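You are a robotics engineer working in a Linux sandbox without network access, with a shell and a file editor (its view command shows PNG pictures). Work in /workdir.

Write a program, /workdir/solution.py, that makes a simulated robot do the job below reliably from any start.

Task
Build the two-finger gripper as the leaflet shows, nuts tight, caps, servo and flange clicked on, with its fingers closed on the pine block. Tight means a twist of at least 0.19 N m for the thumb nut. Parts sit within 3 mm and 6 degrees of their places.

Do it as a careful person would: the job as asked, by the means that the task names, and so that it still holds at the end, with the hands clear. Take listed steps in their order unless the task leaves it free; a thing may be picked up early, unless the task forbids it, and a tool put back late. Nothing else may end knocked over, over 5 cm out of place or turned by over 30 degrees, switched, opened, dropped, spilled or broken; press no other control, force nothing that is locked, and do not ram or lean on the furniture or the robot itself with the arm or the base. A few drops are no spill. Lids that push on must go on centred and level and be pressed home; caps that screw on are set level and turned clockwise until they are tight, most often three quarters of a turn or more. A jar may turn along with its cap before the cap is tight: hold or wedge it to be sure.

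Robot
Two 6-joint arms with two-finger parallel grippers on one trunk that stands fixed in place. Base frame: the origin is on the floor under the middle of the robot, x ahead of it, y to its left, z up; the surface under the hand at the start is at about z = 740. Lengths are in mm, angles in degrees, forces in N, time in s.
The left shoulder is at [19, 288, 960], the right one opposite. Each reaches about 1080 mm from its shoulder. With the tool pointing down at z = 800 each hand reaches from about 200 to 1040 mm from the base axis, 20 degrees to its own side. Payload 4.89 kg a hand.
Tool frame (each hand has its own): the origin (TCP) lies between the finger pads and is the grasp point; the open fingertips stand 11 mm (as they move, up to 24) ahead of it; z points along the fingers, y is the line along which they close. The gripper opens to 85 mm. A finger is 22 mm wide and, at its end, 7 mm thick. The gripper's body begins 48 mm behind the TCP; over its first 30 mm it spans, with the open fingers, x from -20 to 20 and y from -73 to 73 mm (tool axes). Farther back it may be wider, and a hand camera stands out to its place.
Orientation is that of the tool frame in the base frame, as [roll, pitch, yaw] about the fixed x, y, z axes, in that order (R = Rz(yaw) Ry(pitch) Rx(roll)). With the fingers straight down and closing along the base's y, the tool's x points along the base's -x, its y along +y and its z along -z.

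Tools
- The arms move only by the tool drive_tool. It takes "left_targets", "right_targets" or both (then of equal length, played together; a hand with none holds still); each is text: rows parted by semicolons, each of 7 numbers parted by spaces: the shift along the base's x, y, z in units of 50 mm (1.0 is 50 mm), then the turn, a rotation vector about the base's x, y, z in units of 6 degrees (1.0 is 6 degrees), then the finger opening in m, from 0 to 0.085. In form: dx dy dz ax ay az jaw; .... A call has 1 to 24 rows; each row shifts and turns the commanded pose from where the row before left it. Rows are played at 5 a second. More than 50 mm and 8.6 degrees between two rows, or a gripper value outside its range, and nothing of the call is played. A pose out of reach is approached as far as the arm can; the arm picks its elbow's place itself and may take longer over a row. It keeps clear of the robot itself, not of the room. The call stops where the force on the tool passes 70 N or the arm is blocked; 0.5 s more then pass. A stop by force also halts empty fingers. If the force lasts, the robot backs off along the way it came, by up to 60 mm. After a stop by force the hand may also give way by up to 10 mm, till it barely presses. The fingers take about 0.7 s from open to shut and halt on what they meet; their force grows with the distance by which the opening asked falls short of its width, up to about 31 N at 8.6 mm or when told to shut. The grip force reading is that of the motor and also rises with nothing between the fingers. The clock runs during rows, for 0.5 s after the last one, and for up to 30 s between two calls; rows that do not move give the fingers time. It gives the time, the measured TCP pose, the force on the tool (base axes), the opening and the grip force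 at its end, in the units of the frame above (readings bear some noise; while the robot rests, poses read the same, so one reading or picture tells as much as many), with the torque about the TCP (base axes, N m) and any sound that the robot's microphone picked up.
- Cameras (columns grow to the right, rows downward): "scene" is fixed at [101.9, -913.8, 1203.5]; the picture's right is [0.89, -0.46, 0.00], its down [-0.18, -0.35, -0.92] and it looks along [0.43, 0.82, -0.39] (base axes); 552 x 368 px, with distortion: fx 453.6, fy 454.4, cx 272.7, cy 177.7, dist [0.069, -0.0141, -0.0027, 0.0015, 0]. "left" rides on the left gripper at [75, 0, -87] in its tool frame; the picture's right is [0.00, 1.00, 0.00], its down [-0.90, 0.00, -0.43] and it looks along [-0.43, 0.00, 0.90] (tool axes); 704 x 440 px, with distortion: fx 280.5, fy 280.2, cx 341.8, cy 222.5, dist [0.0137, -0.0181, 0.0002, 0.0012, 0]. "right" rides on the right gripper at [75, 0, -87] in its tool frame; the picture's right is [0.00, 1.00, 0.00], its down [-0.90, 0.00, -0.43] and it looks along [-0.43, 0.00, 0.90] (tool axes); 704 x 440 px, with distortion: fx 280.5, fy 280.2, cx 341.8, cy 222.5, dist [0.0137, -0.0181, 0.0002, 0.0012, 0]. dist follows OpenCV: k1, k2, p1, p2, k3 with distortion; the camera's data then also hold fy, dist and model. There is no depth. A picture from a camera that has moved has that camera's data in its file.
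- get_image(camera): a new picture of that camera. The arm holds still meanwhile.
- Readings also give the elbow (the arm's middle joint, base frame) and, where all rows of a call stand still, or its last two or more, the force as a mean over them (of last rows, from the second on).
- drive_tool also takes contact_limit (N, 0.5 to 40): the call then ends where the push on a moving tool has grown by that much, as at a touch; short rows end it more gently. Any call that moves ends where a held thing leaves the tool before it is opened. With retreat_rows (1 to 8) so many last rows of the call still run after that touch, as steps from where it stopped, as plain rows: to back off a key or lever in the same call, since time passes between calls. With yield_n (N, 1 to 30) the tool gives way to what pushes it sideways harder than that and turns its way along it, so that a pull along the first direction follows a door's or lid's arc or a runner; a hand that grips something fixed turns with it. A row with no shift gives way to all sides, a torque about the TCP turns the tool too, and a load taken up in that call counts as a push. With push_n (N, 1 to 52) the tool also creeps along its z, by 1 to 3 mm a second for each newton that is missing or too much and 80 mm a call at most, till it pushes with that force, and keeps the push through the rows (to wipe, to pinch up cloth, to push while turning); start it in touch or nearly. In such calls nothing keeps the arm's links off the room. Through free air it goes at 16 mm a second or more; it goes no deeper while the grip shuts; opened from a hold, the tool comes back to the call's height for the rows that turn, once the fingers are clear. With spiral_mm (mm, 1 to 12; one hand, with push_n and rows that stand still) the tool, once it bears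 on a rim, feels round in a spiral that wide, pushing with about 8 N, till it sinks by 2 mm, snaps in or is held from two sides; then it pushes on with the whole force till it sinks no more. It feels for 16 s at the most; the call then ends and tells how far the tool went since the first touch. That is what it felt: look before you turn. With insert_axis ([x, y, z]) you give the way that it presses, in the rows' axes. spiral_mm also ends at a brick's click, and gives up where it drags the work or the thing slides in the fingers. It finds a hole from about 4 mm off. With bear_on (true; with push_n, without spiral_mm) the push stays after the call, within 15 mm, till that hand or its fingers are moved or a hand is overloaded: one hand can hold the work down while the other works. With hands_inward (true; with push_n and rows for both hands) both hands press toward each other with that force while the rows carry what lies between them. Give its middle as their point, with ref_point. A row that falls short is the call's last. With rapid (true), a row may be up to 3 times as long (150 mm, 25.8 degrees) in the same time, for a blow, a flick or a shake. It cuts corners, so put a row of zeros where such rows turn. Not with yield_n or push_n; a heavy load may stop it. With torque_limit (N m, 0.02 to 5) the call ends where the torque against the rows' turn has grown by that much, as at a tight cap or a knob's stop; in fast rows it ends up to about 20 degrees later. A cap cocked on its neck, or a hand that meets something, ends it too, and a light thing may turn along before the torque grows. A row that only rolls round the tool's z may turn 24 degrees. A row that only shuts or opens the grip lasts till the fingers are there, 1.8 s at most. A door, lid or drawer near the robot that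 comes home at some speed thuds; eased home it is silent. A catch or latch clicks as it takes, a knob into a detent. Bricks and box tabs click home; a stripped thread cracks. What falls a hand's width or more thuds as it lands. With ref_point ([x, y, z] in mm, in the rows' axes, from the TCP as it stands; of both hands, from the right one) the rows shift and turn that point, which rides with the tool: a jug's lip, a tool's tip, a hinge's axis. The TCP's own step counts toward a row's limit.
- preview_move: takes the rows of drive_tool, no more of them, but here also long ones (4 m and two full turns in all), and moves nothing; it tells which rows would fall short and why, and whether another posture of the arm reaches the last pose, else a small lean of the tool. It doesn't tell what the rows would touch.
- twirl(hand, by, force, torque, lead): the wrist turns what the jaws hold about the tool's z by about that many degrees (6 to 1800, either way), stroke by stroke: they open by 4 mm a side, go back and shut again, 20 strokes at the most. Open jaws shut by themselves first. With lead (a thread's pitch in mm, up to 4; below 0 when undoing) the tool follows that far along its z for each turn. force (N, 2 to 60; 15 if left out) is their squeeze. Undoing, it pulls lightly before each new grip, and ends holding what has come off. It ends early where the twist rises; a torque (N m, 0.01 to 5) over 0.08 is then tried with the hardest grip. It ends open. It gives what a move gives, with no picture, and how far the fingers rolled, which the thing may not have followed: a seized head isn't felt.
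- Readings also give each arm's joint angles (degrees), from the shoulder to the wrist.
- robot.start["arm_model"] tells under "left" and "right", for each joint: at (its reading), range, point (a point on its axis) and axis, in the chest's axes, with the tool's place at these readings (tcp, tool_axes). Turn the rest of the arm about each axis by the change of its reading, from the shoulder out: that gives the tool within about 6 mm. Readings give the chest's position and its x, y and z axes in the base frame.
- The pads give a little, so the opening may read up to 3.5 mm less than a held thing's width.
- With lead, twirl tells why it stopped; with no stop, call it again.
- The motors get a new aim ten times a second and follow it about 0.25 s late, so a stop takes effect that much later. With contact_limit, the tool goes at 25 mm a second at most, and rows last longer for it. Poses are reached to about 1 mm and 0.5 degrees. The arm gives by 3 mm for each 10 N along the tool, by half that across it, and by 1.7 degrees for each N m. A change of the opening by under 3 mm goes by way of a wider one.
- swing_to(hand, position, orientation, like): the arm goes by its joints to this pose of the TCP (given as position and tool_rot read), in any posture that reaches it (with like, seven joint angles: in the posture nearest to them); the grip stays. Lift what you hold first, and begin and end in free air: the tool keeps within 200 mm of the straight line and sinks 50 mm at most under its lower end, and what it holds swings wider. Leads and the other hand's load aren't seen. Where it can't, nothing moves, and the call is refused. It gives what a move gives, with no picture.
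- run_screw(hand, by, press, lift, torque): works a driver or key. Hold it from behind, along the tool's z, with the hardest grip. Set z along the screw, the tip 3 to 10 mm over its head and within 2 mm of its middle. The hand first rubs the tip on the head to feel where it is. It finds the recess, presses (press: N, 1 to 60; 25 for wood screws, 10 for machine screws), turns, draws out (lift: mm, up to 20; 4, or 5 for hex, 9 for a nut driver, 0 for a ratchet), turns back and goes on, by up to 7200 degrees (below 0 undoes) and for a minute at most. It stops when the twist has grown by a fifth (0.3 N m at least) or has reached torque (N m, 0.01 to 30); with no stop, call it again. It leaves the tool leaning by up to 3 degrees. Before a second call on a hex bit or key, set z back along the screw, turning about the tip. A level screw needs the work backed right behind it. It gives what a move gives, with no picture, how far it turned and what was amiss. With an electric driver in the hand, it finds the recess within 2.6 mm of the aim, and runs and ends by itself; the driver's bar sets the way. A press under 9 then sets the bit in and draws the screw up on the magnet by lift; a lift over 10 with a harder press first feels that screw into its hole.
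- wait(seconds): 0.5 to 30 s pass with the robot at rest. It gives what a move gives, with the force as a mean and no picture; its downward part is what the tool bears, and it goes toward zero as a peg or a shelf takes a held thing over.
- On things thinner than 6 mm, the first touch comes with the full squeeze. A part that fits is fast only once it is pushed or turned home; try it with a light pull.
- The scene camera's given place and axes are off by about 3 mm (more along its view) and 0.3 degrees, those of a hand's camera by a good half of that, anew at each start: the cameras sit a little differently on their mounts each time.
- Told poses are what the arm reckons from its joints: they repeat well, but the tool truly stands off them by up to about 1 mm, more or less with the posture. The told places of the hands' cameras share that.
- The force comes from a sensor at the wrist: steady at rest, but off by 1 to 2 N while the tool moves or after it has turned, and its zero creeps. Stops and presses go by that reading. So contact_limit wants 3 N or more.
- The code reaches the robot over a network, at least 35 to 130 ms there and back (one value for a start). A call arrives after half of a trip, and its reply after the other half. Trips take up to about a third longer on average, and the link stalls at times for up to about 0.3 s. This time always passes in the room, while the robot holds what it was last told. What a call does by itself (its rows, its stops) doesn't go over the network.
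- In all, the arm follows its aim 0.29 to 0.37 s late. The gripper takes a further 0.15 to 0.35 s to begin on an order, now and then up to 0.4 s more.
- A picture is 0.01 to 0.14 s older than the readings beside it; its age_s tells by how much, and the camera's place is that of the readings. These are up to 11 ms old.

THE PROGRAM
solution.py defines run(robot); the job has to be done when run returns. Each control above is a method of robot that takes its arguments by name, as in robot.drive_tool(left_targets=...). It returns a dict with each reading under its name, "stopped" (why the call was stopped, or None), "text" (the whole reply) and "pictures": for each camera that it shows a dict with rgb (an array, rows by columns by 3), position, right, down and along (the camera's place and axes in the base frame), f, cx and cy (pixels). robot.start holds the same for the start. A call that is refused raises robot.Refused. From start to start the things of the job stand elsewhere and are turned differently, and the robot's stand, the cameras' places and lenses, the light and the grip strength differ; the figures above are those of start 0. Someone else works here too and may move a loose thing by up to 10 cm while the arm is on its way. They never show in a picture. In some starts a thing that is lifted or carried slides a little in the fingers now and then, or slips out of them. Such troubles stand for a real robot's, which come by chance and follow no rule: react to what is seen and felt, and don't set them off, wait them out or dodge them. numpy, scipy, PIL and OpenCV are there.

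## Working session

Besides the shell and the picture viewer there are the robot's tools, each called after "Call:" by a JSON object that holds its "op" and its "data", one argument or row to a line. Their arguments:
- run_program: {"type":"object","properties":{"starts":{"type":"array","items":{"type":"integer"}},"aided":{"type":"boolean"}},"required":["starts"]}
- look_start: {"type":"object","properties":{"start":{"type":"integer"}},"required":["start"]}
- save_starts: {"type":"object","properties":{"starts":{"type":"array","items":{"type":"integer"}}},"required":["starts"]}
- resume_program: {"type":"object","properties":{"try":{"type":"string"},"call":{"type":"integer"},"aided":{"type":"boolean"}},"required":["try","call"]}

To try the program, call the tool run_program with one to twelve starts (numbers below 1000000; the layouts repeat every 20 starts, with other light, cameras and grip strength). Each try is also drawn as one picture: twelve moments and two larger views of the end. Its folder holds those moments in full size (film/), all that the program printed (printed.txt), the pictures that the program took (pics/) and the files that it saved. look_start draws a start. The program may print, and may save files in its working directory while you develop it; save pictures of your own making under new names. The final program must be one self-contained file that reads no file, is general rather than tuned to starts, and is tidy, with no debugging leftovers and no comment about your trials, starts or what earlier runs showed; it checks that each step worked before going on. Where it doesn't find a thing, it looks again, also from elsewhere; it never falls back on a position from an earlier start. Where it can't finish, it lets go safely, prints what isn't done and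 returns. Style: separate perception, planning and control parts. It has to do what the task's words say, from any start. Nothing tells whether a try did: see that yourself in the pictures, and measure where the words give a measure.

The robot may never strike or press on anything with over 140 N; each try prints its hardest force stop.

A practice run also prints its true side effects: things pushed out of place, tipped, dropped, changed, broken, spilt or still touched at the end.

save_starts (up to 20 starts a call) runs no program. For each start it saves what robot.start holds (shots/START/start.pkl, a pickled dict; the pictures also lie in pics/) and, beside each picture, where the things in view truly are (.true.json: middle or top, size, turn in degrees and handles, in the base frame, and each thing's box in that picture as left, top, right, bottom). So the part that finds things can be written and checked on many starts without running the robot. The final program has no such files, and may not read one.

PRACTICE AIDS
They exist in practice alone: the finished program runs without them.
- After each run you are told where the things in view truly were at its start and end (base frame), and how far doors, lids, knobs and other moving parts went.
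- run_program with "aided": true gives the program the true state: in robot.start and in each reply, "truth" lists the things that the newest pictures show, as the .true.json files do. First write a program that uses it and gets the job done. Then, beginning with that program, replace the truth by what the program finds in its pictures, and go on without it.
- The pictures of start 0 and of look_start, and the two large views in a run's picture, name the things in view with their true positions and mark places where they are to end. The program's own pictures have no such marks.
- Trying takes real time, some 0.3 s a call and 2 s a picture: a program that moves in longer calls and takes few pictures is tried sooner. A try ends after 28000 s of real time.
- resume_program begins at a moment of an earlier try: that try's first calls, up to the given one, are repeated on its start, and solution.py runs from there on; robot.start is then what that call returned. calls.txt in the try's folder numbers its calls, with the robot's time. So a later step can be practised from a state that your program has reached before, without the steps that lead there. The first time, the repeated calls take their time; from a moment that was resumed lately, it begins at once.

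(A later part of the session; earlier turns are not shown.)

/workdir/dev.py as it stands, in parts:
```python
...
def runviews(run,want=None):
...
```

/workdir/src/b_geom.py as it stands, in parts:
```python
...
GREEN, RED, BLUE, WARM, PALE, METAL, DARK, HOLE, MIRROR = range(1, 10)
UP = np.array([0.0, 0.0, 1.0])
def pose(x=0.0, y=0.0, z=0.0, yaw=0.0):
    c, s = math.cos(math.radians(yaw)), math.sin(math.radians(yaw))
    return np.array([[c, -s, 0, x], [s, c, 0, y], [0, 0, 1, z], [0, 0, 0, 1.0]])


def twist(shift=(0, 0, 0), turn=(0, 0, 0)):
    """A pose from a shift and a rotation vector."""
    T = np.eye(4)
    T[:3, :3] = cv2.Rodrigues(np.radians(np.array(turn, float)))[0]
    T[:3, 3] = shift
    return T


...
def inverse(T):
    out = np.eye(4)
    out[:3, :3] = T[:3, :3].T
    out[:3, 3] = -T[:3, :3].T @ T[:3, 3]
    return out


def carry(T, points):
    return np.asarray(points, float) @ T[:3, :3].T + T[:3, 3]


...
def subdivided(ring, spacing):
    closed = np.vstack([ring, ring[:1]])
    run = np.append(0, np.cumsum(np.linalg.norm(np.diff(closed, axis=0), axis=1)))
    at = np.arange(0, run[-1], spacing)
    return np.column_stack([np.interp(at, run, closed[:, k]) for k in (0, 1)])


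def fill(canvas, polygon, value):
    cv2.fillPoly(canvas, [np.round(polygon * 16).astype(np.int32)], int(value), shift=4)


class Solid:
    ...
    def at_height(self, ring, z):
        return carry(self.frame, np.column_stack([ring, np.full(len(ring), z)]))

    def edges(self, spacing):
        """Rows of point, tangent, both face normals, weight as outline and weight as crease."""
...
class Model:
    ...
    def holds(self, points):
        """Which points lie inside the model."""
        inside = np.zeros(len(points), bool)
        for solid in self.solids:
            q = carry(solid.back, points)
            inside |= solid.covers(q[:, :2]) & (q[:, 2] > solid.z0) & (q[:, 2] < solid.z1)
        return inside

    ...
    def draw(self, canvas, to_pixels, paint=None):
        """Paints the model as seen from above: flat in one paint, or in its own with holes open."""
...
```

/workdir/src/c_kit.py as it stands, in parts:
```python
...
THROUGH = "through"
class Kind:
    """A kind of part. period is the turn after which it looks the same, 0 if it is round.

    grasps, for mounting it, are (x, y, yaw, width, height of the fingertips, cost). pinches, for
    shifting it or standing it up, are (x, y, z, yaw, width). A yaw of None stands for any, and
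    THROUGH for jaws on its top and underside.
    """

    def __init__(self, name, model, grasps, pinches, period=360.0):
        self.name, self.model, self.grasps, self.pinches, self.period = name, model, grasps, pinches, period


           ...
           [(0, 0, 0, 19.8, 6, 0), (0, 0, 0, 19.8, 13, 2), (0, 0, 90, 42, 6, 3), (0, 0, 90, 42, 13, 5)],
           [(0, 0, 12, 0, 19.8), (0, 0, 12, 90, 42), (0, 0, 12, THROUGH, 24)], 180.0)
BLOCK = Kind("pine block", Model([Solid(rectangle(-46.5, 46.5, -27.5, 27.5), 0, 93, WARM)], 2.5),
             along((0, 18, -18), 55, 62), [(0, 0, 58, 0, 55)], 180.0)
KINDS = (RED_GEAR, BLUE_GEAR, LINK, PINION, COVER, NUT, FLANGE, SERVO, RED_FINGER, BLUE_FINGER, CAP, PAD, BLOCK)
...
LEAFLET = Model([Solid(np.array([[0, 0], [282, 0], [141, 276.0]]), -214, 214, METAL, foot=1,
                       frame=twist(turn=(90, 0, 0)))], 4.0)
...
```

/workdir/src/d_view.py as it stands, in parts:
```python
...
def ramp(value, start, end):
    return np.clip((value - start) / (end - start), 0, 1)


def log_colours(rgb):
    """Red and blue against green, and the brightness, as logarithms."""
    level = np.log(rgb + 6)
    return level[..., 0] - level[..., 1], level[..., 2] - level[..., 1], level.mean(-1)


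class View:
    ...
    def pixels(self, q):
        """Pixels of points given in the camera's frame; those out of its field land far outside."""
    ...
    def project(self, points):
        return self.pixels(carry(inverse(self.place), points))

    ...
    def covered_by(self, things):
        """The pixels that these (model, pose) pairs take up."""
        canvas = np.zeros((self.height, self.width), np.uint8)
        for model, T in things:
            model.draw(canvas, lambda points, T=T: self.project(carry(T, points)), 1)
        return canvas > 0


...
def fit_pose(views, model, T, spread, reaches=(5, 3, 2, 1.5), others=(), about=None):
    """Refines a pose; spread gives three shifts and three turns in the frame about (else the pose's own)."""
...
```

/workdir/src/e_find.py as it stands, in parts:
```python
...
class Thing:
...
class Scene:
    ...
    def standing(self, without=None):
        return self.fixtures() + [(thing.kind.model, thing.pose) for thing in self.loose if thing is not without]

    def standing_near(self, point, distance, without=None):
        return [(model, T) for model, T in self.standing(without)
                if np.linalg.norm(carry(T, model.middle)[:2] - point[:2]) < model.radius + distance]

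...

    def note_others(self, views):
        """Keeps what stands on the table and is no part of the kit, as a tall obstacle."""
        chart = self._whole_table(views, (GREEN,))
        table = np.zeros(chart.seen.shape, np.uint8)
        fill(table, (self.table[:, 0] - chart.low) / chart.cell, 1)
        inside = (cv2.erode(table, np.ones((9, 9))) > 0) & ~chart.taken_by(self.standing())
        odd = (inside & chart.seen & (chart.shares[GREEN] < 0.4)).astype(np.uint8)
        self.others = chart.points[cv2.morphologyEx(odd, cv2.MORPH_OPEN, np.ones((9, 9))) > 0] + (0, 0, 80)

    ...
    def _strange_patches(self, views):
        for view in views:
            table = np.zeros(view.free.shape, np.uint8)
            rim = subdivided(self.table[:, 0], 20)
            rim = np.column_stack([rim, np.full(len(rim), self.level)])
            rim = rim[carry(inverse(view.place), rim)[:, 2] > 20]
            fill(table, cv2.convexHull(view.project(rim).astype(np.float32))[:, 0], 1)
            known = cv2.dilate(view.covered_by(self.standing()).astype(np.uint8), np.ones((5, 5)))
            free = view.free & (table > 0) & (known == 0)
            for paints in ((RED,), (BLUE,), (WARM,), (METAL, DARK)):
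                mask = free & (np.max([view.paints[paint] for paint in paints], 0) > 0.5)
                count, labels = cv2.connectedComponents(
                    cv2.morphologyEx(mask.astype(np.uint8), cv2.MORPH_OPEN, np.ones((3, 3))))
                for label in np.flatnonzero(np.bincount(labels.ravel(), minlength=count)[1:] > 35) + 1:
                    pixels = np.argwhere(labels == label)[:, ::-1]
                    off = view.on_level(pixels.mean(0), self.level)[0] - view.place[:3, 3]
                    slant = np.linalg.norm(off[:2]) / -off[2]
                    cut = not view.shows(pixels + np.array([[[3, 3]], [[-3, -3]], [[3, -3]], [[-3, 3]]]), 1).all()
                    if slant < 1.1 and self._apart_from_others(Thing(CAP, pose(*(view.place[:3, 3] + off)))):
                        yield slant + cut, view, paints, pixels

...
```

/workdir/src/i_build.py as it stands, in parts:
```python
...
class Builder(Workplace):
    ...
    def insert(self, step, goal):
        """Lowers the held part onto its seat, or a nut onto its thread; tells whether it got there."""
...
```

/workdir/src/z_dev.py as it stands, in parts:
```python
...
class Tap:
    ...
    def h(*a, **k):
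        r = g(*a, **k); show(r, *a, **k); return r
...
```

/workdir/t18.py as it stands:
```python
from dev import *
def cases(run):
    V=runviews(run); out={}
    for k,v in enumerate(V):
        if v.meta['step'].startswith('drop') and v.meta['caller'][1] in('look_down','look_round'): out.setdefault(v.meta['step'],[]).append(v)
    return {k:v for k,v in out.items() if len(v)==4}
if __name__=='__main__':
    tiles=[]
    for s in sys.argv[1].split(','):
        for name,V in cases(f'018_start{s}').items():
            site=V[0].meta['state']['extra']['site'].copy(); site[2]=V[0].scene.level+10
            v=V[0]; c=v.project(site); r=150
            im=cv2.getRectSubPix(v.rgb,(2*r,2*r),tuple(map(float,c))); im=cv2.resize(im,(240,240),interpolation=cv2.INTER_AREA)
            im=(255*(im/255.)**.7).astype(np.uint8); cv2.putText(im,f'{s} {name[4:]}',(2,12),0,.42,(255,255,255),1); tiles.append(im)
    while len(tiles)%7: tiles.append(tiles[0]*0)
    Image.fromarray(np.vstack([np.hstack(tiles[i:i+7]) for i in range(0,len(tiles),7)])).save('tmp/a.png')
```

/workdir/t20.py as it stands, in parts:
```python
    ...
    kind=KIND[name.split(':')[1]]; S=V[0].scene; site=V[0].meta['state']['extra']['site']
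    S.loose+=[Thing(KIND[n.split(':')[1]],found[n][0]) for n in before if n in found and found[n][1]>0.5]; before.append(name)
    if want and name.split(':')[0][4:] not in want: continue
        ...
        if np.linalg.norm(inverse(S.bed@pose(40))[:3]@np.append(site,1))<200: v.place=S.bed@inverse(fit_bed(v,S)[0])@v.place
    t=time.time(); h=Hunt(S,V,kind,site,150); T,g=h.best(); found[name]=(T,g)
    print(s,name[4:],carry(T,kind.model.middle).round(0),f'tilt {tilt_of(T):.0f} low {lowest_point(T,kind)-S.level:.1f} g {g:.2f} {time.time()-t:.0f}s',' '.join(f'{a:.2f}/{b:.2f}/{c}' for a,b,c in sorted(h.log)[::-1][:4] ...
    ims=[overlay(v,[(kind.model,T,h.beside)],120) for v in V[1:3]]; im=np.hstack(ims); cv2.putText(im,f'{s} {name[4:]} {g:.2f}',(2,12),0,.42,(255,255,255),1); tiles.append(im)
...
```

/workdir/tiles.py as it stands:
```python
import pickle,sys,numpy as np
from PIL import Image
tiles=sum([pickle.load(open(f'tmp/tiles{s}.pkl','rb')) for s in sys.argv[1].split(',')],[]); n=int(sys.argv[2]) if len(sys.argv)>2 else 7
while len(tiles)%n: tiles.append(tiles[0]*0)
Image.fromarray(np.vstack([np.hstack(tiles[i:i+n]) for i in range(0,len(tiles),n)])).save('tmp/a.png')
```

```bash
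cd /workdir; export OMP_NUM_THREADS=1 OPENBLAS_NUM_THREADS=1; (python t20.py 4; python t20.py 5) > tmp/o1.txt 2>&1 & (python t20.py 6; python t20.py 8) > tmp/o2.txt 2>&1; wait; cat tmp/o1.txt tmp/o2.txt | cut -c1-125; python tiles.py 4,5,6,8
```

```text
4 0:red gear link [ 570. -109.  774.] tilt 19 low 14.9 g 0.77 11s 0.77/0.70/20 0.77/0.70/19 0.77/0.70/19 0.77/0.70/19
4 1:blue finger [500. 189. 755.] tilt 0 low -0.2 g 0.93 11s 0.93/0.62/1 0.93/0.62/0 0.92/0.62/1 0.77/0.47/14
4 2:thumb nut [ 642. -208.  777.] tilt 90 low 25.7 g 0.78 9s 0.78/0.68/90 0.76/0.68/90 0.70/0.56/94 0.62/0.46/81
4 3:plain link [560. 165. 754.] tilt 1 low 0.2 g 0.87 10s 0.87/0.73/1 0.87/0.73/1 0.87/0.73/1 0.87/0.72/2
4 4:pivot cap [610.  20. 762.] tilt 3 low 14.5 g 0.87 9s 0.87/0.67/3 0.72/0.52/105 0.71/0.46/85 0.70/0.49/77
4 5:pivot cap [600. 374. 747.] tilt 2 low 0.3 g 1.05 9s 1.05/0.72/2 0.90/0.56/83 0.90/0.55/83 0.89/0.54/84
4 6:pivot cap [450. 107. 749.] tilt 96 low 0.9 g 1.05 9s 1.05/0.77/96 1.00/0.69/87 0.94/0.62/94 0.92/0.62/94
4 7:red finger [ 523. -437.  745.] tilt 92 low -0.4 g 0.98 10s 0.98/0.74/92 0.98/0.74/92 0.98/0.74/92 0.83/0.60/92
4 8:gear cover [346. 304. 762.] tilt 86 low -5.3 g 0.57 10s 0.57/0.35/86 0.57/0.35/86 0.56/0.35/86 0.56/0.33/86
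4 9:flange [ 512. -555.  755.] tilt 90 low 0.3 g 0.73 9s 0.73/0.60/90 0.73/0.59/90 0.60/0.42/101 0.59/0.42/79
4 10:plain link [ 458. -535.  753.] tilt 1 low -0.2 g 0.91 9s 0.91/0.79/1 0.91/0.79/0 0.82/0.71/0 0.73/0.60/118
4 11:finger pad [398. 404. 752.] tilt 179 low 0.4 g 0.91 9s 0.91/0.75/179 0.90/0.73/1 0.90/0.73/0 0.70/0.50/80
4 12:finger pad [ 462. -401.  751.] tilt 1 low -0.8 g 0.94 10s 0.94/0.79/1 0.94/0.79/1 0.91/0.77/179 0.72/0.54/77
4 13:servo [ 333. -337.  748.] tilt 171 low -12.1 g 0.49 10s 0.49/0.31/171 0.48/0.29/171 0.47/0.31/171 0.46/0.29/171
4 14:blue gear link [608. 356. 753.] tilt 2 low -0.9 g 0.84 10s 0.84/0.75/2 0.84/0.75/2 0.84/0.75/2 0.83/0.75/2
5 0:blue gear link [542.  11. 787.] tilt 25 low 15.6 g 0.72 9s 0.72/0.77/25 0.71/0.76/25 0.50/0.47/153 0.48/0.44/147
5 1:red gear link [ 668. -273.  746.] tilt 165 low -0.9 g 0.72 10s 0.72/0.65/165 0.72/0.65/165 0.72/0.65/165 0.72/0.65/165
5 2:finger pad [ 512. -125.  777.] tilt 1 low 25.5 g 0.88 9s 0.88/0.72/1 0.88/0.71/1 0.87/0.72/179 0.87/0.72/1
5 4:pivot cap [614. 128. 758.] tilt 172 low 9.5 g 0.94 8s 0.94/0.77/172 0.92/0.76/172 0.92/0.74/172 0.88/0.68/2
5 5:red finger [ 546. -547.  755.] tilt 0 low -0.9 g 0.98 9s 0.98/0.68/0 0.97/0.69/1 0.97/0.69/1 0.97/0.68/1
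5 6:plain link [665.   7. 754.] tilt 4 low -0.5 g 0.85 9s 0.85/0.74/4 0.83/0.70/8 0.81/0.68/4 0.73/0.56/157
5 7:pivot cap [345. 258. 748.] tilt 93 low 0.2 g 1.06 9s 1.06/0.80/93 1.06/0.78/89 0.98/0.73/102 0.93/0.65/94
5 8:plain link [ 293. -386.  732.] tilt 174 low -20.1 g 0.48 9s 0.48/0.35/174 0.48/0.35/174 0.48/0.34/174 0.47/0.35/171
5 9:gear cover [430. 435. 747.] tilt 0 low -0.6 g 0.79 10s 0.79/0.62/0 0.79/0.62/0 0.79/0.62/0 0.74/0.55/0
5 10:thumb nut [334. -79. 752.] tilt 91 low -0.8 g 0.77 9s 0.77/0.65/91 0.75/0.64/91 0.68/0.49/99 0.64/0.49/85
5 11:pivot cap [ 357. -129.  748.] tilt 91 low 0.9 g 1.10 9s 1.10/0.78/91 1.08/0.77/96 1.05/0.71/92 1.04/0.70/93
5 12:thumb nut [ 356. -129.  744.] tilt 69 low -8.5 g 0.31 9s 0.31/0.28/69 0.30/0.29/125 0.30/0.23/70 0.30/0.22/98
5 13:blue finger [426. 346. 759.] tilt 4 low -0.5 g 0.99 9s 0.99/0.78/4 0.99/0.78/4 0.99/0.78/4 0.89/0.64/4
5 14:servo [ 363. -276.  761.] tilt 91 low 0.2 g 0.78 9s 0.78/0.64/91 0.75/0.58/91 0.69/0.56/91 0.68/0.55/92
bash: line 117:  4993 Killed                     python t20.py 6
8 0:pivot cap [680. -94. 758.] tilt 1 low 10.5 g 0.82 10s 0.82/0.80/1 0.70/0.56/100 0.70/0.55/101 0.69/0.55/89
8 1:pivot cap [504. 190. 747.] tilt 1 low -0.5 g 1.03 9s 1.03/0.78/1 0.87/0.59/87 0.86/0.57/93 0.86/0.57/83
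8 2:red finger [ 602. -174.  782.] tilt 1 low 26.0 g 0.89 10s 0.89/0.74/1 0.89/0.73/1 0.87/0.71/1 0.87/0.70/1
8 3:pivot cap [ 639. -324.  747.] tilt 176 low -0.0 g 1.00 9s 1.00/0.82/176 0.94/0.72/2 0.84/0.61/93 0.84/0.60/91
8 4:plain link [593.  65. 763.] tilt 90 low 16.2 g 0.50 10s 0.50/0.63/90 0.45/0.57/91 0.44/0.61/90 0.43/0.57/111
8 5:thumb nut [ 381. -189.  752.] tilt 91 low -0.4 g 0.83 10s 0.83/0.67/91 0.82/0.69/94 0.80/0.68/91 0.80/0.59/88
8 6:pivot cap [ 578. -266.  747.] tilt 0 low 0.6 g 1.04 10s 1.04/0.78/0 0.93/0.62/96 0.89/0.63/93 0.89/0.60/96
8 7:finger pad [ 518. -325.  749.] tilt 90 low 0.2 g 0.87 9s 0.87/0.76/90 0.86/0.74/90 0.86/0.73/93 0.77/0.60/92
8 8:blue finger [399. 342. 754.] tilt 0 low -0.9 g 1.01 10s 1.01/0.81/0 1.01/0.81/0 1.01/0.81/0 1.01/0.81/0
8 9:plain link [442.  12. 753.] tilt 1 low -0.3 g 0.84 10s 0.84/0.84/1 0.76/0.76/1 0.67/0.62/152 0.65/0.60/134
8 11:servo [722.   7. 761.] tilt 92 low 0.1 g 0.76 10s 0.76/0.67/92 0.75/0.66/91 0.68/0.58/97 0.68/0.57/98
8 12:drive pinion [ 713. -116.  751.] tilt 130 low -0.2 g 0.71 10s 0.71/0.69/130 0.71/0.69/130 0.69/0.69/130 0.62/0.55/118
8 13:finger pad [496. 436. 751.] tilt 1 low -0.5 g 0.92 10s 0.92/0.81/1 0.90/0.80/179 0.65/0.47/71 0.64/0.45/134
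8 14:thumb nut [619. 277. 751.] tilt 84 low -0.8 g 0.70 9s 0.70/0.69/84 0.64/0.54/96 0.64/0.51/73 0.64/0.51/72Traceback (most recent call last):
  File "/workdir/tiles.py", line 3, in <module>
    tiles=sum([pickle.load(open(f'tmp/tiles{s}.pkl','rb')) for s in sys.argv[1].split(',')],[]); n=int(sys.argv[2]) if len(sys.argv)>2 else 7
                           ~~~~^^^^^^^^^^^^^^^^^^^^^^^^^^
FileNotFoundError: [Errno 2] No such file or directory: 'tmp/tiles6.pkl'
```

View /workdir/tmp/a.png

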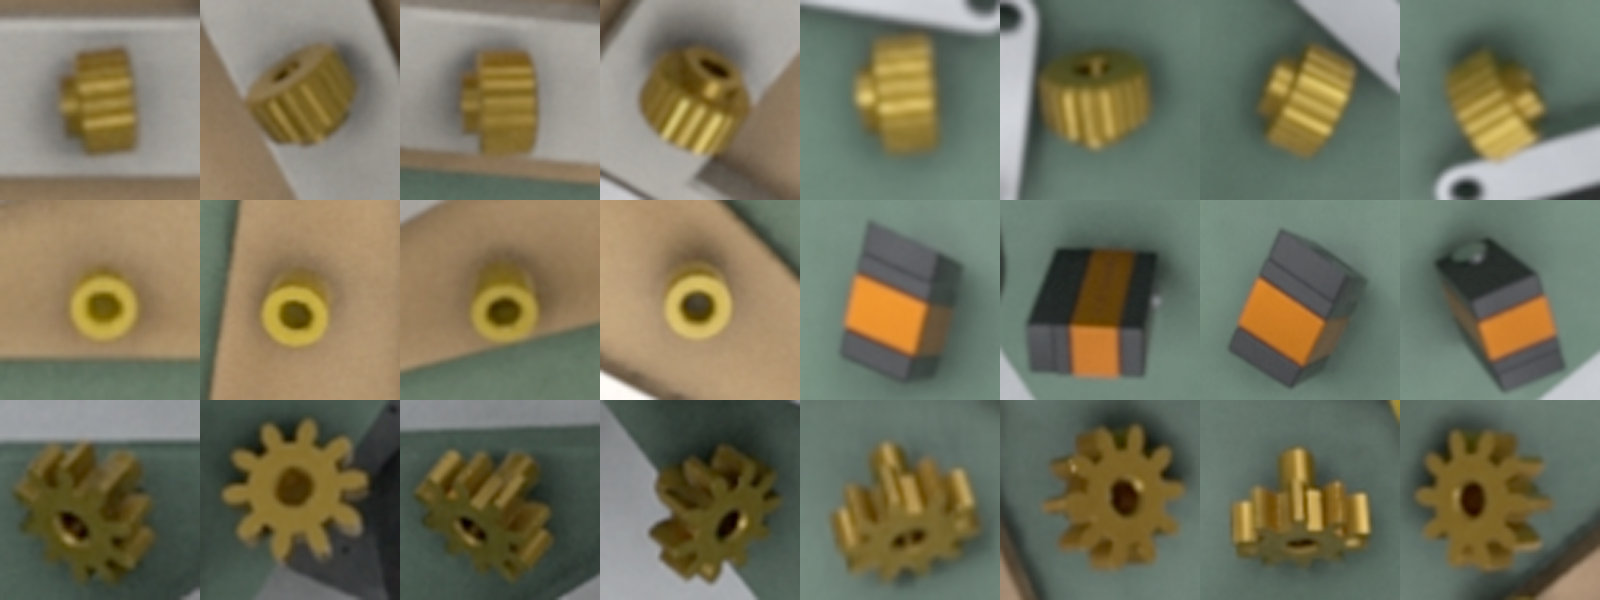

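```bash
cd /workdir; cat > src/f_lost.py <<'E'
# ======================================================================================
# Perception: a part that has fallen and may lie any way, on the table or on other things
# ======================================================================================

class Sketch:
    """A few of a model's edge samples, the sharp ones rather than the flat, and points of its body."""

    def __init__(self, model, random, count=170):
        sharp = np.clip(1.5 * np.linalg.norm(model.n1 - model.n2, axis=1), 0.25, 1)
        sharp[(model.n1 == model.n2).all(1)] = 1
        chance = np.cumsum(sharp * model.as_outline)
        index = np.searchsorted(chance, (np.arange(count) + random.random(count)) * chance[-1] / count)
        self.points, self.tangents, self.n1, self.n2 = (np.float32(rows[index]) for rows in (
            model.points, model.tangents, model.n1, model.n2))
        self.as_outline = np.float32(1 / sharp[index])
        self.as_crease = np.float32(self.as_outline * model.as_crease[index] / model.as_outline[index])
        cloud = random.uniform(model.low, model.high, (3000, 3))
        self.body = np.float32(cloud[model.holds(cloud)][:32])
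        self.levers = np.sqrt(self.body.var(0).sum() - self.body.var(0))


class Traces:
    """What a picture shows that the known things don't explain: a model's paints, and edges."""

    def __init__(self, view, table, things, model):
        self.view = view
        labels = np.float32(np.where(table, 0, MIRROR))
        for k, (other, T) in enumerate(things):
            stencil = other.draw(np.zeros(labels.shape, np.uint8), lambda points, T=T: view.project(carry(T, points)))
            labels[stencil > 0] = 16.0 * k + stencil[stencil > 0]
        plain = cv2.morphologyEx(labels, cv2.MORPH_GRADIENT, np.ones((4, 4))) == 0
        colours = np.dstack(log_colours(cv2.GaussianBlur(view.rgb.astype(np.float32), (0, 0), 0.8))) * (1, 1, 0.3)
        for label in np.unique(labels):
            colours[labels == label] -= np.median(colours[labels == label], 0)
        strange = ramp(np.linalg.norm(colours, axis=2), 0.08, 0.25) * np.where(plain & (labels % 16 != MIRROR), 1, 0.2)
        paint = np.max([view.paints[paint] for paint in model.paints], 0) * (0.4 + 0.6 * strange) - 0.5
        gx, gy = (cv2.Sobel(view.tones, cv2.CV_32F, *order, scale=1 / 8) for order in ((1, 0), (0, 1)))
        energy = (gx * gx + gy * gy).sum(2)
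        ridge = (energy / (cv2.dilate(energy, np.ones((3, 3))) + 1e-6)) ** 2 * np.where(plain, 1, 0.3) / (energy + 0.12)
        layers = [paint, ridge * (gy * gy - gx * gx).sum(2), -2 * ridge * (gx * gy).sum(2)]
        self.layers = self.sharp = np.float32(np.dstack(layers) * view.free[..., None])

    def blur(self, width):
        """Spreads the traces over about that many pixels, each edge keeping its height."""
        self.layers = cv2.GaussianBlur(self.sharp, (0, 0), width) * np.float32((1, 1.5 * width, 1.5 * width))

    def _at(self, q):
        uv = np.float32(self.view.pixels(q))
        return cv2.remap(self.layers, uv[..., 0], uv[..., 1], cv2.INTER_LINEAR)

    def score(self, sketch, poses, with_edges):
        """How well the traces go with the sketched model at each of many poses."""
        T = np.float32(inverse(self.view.place) @ poses)
        turn, shift = T[:, :3, :3].transpose(0, 2, 1), T[:, None, :3, 3]
        score = self._at(sketch.body @ turn + shift)[..., 0].mean(1)
        if with_edges:
            eye = -(shift @ T[:, :3, :3])[:, 0]
            a, b = (eye @ normal.T > (normal * sketch.points).sum(1) for normal in (sketch.n1, sketch.n2))
            weight = np.where(a != b, sketch.as_outline, sketch.as_crease * a)
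            q, t = sketch.points @ turn + shift, sketch.tangents @ turn
            dx, dy = (t[..., k] - q[..., k] / np.maximum(q[..., 2], 1) * t[..., 2] for k in (0, 1))
            length, found = np.hypot(dx, dy) + 1e-3, self._at(q)
            met = ((dx * dx - dy * dy) * found[..., 1] + 2 * dx * dy * found[..., 2]) / length
            score += (weight * met).sum(1) / ((weight * length).sum(1) + 1e-3)
        return score


class Hunt:
    """Searches a patch of the scene for a part in any pose: many poses are tried, the best bettered."""

    RADIUS, CELL, HALF = 150.0, 2.0, 130
    FAIR, SURE = 0.42, 0.6

    def __init__(self, scene, views, kind, site):
        self.level, self.views, self.kind, self.site = scene.level, views, kind, np.array(site[:2], float)
        self.random = np.random.default_rng(0)
        self.beside = scene.standing_near(site, self.RADIUS + kind.model.radius + 60)
        self.sketch = Sketch(kind.model, self.random)
        self.traces = [Traces(view, scene.table_in(view), self.beside, kind.model) for view in views]
        self.heights = np.zeros((2 * self.HALF, 2 * self.HALF), np.uint8)
        for model, T in self.beside:
            for solid in model.solids if model is not LEAFLET else ():
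                rings = [carry(T, solid.at_height(ring, solid.z1)) for ring in (solid.outline, *solid.holes)]
                layer = np.zeros_like(self.heights)
                for k, ring in enumerate(rings):
                    fill(layer, self._cells(ring), 0 if k else max(0.0, ring[:, 2].max() - self.level))
                self.heights = np.maximum(self.heights, layer)

    def _cells(self, points):
        return (points[..., :2] - self.site) / self.CELL + self.HALF

    def _resting_turns(self, count=2000):
        """Turns in which the part might have come to rest: upright, on a face of its hull, or leaning."""
        faces = ConvexHull(self.kind.model.corners - self.sketch.body.mean(0)).equations
        rays = self.random.normal(size=(count, 3))
        down = faces[(rays @ faces[:, :3].T / -faces[:, 3]).argmax(1), :3]
        down[:count // 3] = -UP
        down += self.random.normal(0, 0.2, down.shape) * (self.random.random((count, 1)) < 0.4)
        return Rotation.from_euler("zy", np.column_stack([-np.arctan2(down[:, 1], down[:, 0]),
                                                          np.arctan2(np.hypot(down[:, 0], down[:, 1]), -down[:, 2])]))

    def _scattered(self, resting):
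        """These turns at any yaw and any place of the patch, set down on what stands there."""
        count = len(resting)
        turns = Rotation.from_euler("z", self.random.uniform(0, 2 * math.pi, (count, 1))) * resting
        poses = np.tile(np.eye(4), (count, 1, 1))
        poses[:, :3, :3] = turns.as_matrix()
        poses[:, :2, 3] = self.site + self.random.uniform(-self.RADIUS, self.RADIUS, (count, 2))
        poses[:, :3, 3] -= turns.apply(self.kind.model.middle)
        feet = self.sketch.points[::6] @ poses[:, :3, :3].transpose(0, 2, 1) + poses[:, None, :3, 3]
        at = np.clip(np.round(self._cells(feet)).astype(int), 0, 2 * self.HALF - 1)
        poses[:, 2, 3] += (self.level + self.heights[at[..., 1], at[..., 0]] - feet[..., 2]).max(1)
        return poses

    def _shaken(self, poses, size, copies):
        """Copies of each pose, all but the first shifted and turned a little."""
        shape, middle = (len(poses), copies, 6), self.kind.model.middle
        change = self.random.normal(0, size, shape) * (self.random.random(shape) < 0.5)
        change[:, 0] = 0
        turns = Rotation.from_rotvec(0.7 * change[..., 3:].reshape(-1, 3) / self.sketch.levers)
        nudges = np.tile(np.eye(4), (len(turns), 1, 1))
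        nudges[:, :3, :3] = turns.as_matrix()
        nudges[:, :3, 3] = change[..., :3].reshape(-1, 3) + middle - turns.apply(middle)
        return poses.repeat(copies, 0) @ nudges

    def _blur(self, width):
        for traces in self.traces:
            traces.blur(width)

    def _scores(self, poses, with_edges=True):
        scores = [np.mean([traces.score(self.sketch, batch, with_edges) for traces in self.traces], 0)
                  for batch in np.array_split(poses, 1 + len(poses) // 500)]
        sunk = self.level - 3 - (poses[:, 2, :3] @ self.sketch.points.T).min(1) - poses[:, 2, 3]
        return np.concatenate(scores) - 0.02 * sunk.clip(0)

    def _best_apart(self, poses, scores, count, cell):
        """The best poses, of which no two are nearly alike."""
        poses = poses[np.argsort(-scores)]
        marks = [poses[:, :3] @ np.append(self.kind.model.middle, 1), 12 * poses[:, :3, 2]]
        if self.kind.period == 360:
            marks.append(12 * poses[:, :3, 0])
        first = np.unique(np.round(np.hstack(marks) / cell), axis=0, return_index=True)[1]
        return poses[np.sort(first)[:count]]

    def _candidates(self):
        self._blur(3)
        resting = Rotation.concatenate([self._resting_turns() for _ in range(5)])
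        batches = (self._scattered(resting) for _ in range(50))
        poses = np.vstack([batch[np.argsort(-self._scores(batch, False))[:600]] for batch in batches])
        scores = self._scores(poses)
        for count, size in zip(np.geomspace(2000, 50, 26).astype(int), np.geomspace(4, 0.6, 26)):
            self._blur(1 + 0.6 * size)
            copies = 4 + 2500 // count
            poses = self._shaken(self._best_apart(poses, scores, count, 3), size, copies)
            scores = self._scores(poses).reshape(-1, copies)
            poses, scores = poses[scores.argmax(1) + copies * np.arange(len(scores))], scores.max(1)
        return self._best_apart(poses, scores, 8, 6)

    def best(self):
        """A grade, and the part in its likeliest pose."""
        model = self.kind.model
        fits = [fit_pose(self.views, model, T, (2, 2, 2, 5, 5, 5), (3, 2, 1.5), self.beside, T @ twist(model.middle))
                for T in self._candidates()]
        poses, supports = (np.array(column) for column in zip(*fits))
        grades = (self._scores(poses) + supports) / 2 - (0.5 - supports).clip(0)
        alike = [poses[grades.argmax()] @ twist(model.middle, turn) @ twist(-model.middle) for turn in self.kind.flips]
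        return grades.max(), Thing(self.kind, min(alike, key=tilt_of))
E
python - <<'E'
p='/workdir/src/c_kit.py'; s=open(p).read()
s=s.replace('''    THROUGH for jaws on its top and underside.
    """

    def __init__(self, name, model, grasps, pinches, period=360.0):
        self.name, self.model, self.grasps, self.pinches, self.period = name, model, grasps, pinches, period
''','''    THROUGH for jaws on its top and underside. flips are the tumbles that leave it the same.
    """

    def __init__(self, name, model, grasps, pinches, period=360.0, flips=()):
        self.name, self.model, self.grasps, self.pinches = name, model, grasps, pinches
        self.period, self.flips = period, [(0, 0, 0), *flips]
''')
s=s.replace("(0, 0, 12, THROUGH, 24)], 180.0)","(0, 0, 12, THROUGH, 24)], 180.0, [(180, 0, 0)])")
s=s.replace("[(0, 0, 58, 0, 55)], 180.0)","[(0, 0, 58, 0, 55), (0, 0, 76, 0, 55)], 180.0,\n             [(0, turn, 0) for turn in (90, 180, 270)])")
open(p,'w').write(s)
p='/workdir/src/e_find.py'; s=open(p).read()
s=s.replace('''            table = np.zeros(view.free.shape, np.uint8)
            rim = subdivided(self.table[:, 0], 20)
            rim = np.column_stack([rim, np.full(len(rim), self.level)])
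            rim = rim[carry(inverse(view.place), rim)[:, 2] > 20]
            fill(table, cv2.convexHull(view.project(rim).astype(np.float32))[:, 0], 1)
            known = cv2.dilate(view.covered_by(self.standing()).astype(np.uint8), np.ones((5, 5)))
            free = view.free & (table > 0) & (known == 0)
''','''            known = cv2.dilate(view.covered_by(self.standing()).astype(np.uint8), np.ones((5, 5)))
            free = view.free & self.table_in(view) & (known == 0)
''')
s=s.replace('''    def note_others(self, views):''','''    def table_in(self, view):
        """The pixels that look at the table."""
        rim = np.insert(subdivided(self.table[:, 0], 20), 2, self.level, axis=1)
        rim = rim[carry(inverse(view.place), rim)[:, 2] > 20]
        table = np.zeros(view.free.shape, np.uint8)
        fill(table, cv2.convexHull(view.project(rim).astype(np.float32))[:, 0], 1)
        return table > 0

    def note_others(self, views):''')
open(p,'w').write(s)
p='/workdir/t20.py'; s=open(p).read()
s=s.replace("h=Hunt(S,V,kind,site,150); T,g=h.best();","h=Hunt(S,V,kind,site); g,th=h.best(); T=th.pose;").replace(""",' '.join(f'{a:.2f}/{b:.2f}/{c}' for a,b,c in sorted(h.log)[::-1][:4])""","").replace("found[n][1]>0.5","found[n][1]>0.45")
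open(p,'w').write(s)
p='/workdir/t18.py'; s=open(p).read()
s=s.replace("V=runviews(run); out={}","V=[v for v in runviews(run,lambda p:p['caller'][1] in('look_down','look_round')) if v]; out={}")
open(p,'w').write(s)
E
export OMP_NUM_THREADS=1 OPENBLAS_NUM_THREADS=1; rm tmp/found*.pkl; free -m | head -2; (python t20.py 4; python t20.py 5) > tmp/o1.txt 2>&1 & (python t20.py 6; python t20.py 8) > tmp/o2.txt 2>&1; wait; cat tmp/o1.txt tmp/o2.txt | awk '$1==6 || $(NF-1)<0.7' | cut -c1-125; python tiles.py 4,5,6,8
```

```text
               total        used        free      shared  buff/cache   available
Mem:            3984         328        3697          13         165        3656
4 8:gear cover [431. 239. 766.] tilt 90 low 0.1 g 0.56 13s
4 13:servo [ 457. -461.  761.] tilt 170 low 0.4 g 0.48 13s
5 12:thumb nut [340. -74. 754.] tilt 92 low 1.3 g 0.02 12s
6 0:pivot cap [594. -51. 762.] tilt 1 low 15.3 g 0.85 14s
6 1:plain link [ 392. -240.  754.] tilt 0 low 0.4 g 0.84 13s
6 2:blue gear link [737. 332. 753.] tilt 0 low -0.5 g 0.85 13s
6 3:pivot cap [ 483. -436.  747.] tilt 1 low 0.2 g 1.02 13s
6 4:finger pad [451.  16. 751.] tilt 2 low -0.6 g 0.58 13s
6 5:pivot cap [393. 127. 747.] tilt 2 low -0.4 g 1.01 13s
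6 6:flange [ 638. -176.  792.] tilt 1 low 26.2 g 0.50 14s
6 7:drive pinion [ 359. -265.  751.] tilt 128 low 0.2 g 0.64 13s
6 8:red gear link [559.  71. 769.] tilt 0 low 15.8 g 0.81 14s
6 9:pivot cap [613. 161. 747.] tilt 1 low -0.0 g 1.01 12s
6 10:blue finger [545. 250. 755.] tilt 0 low -0.2 g 1.02 13s
6 11:thumb nut [ 364. -146.  752.] tilt 92 low 0.2 g 0.71 13s
6 12:red finger [ 692. -510.  755.] tilt 1 low -0.3 g 1.01 13s
6 13:gear cover [538. 418. 746.] tilt 1 low -0.6 g 0.80 15s
6 14:finger pad [364. -96. 751.] tilt 1 low -0.3 g 0.80 13s
8 4:plain link [591.  63. 763.] tilt 90 low 16.1 g 0.53 14s
```

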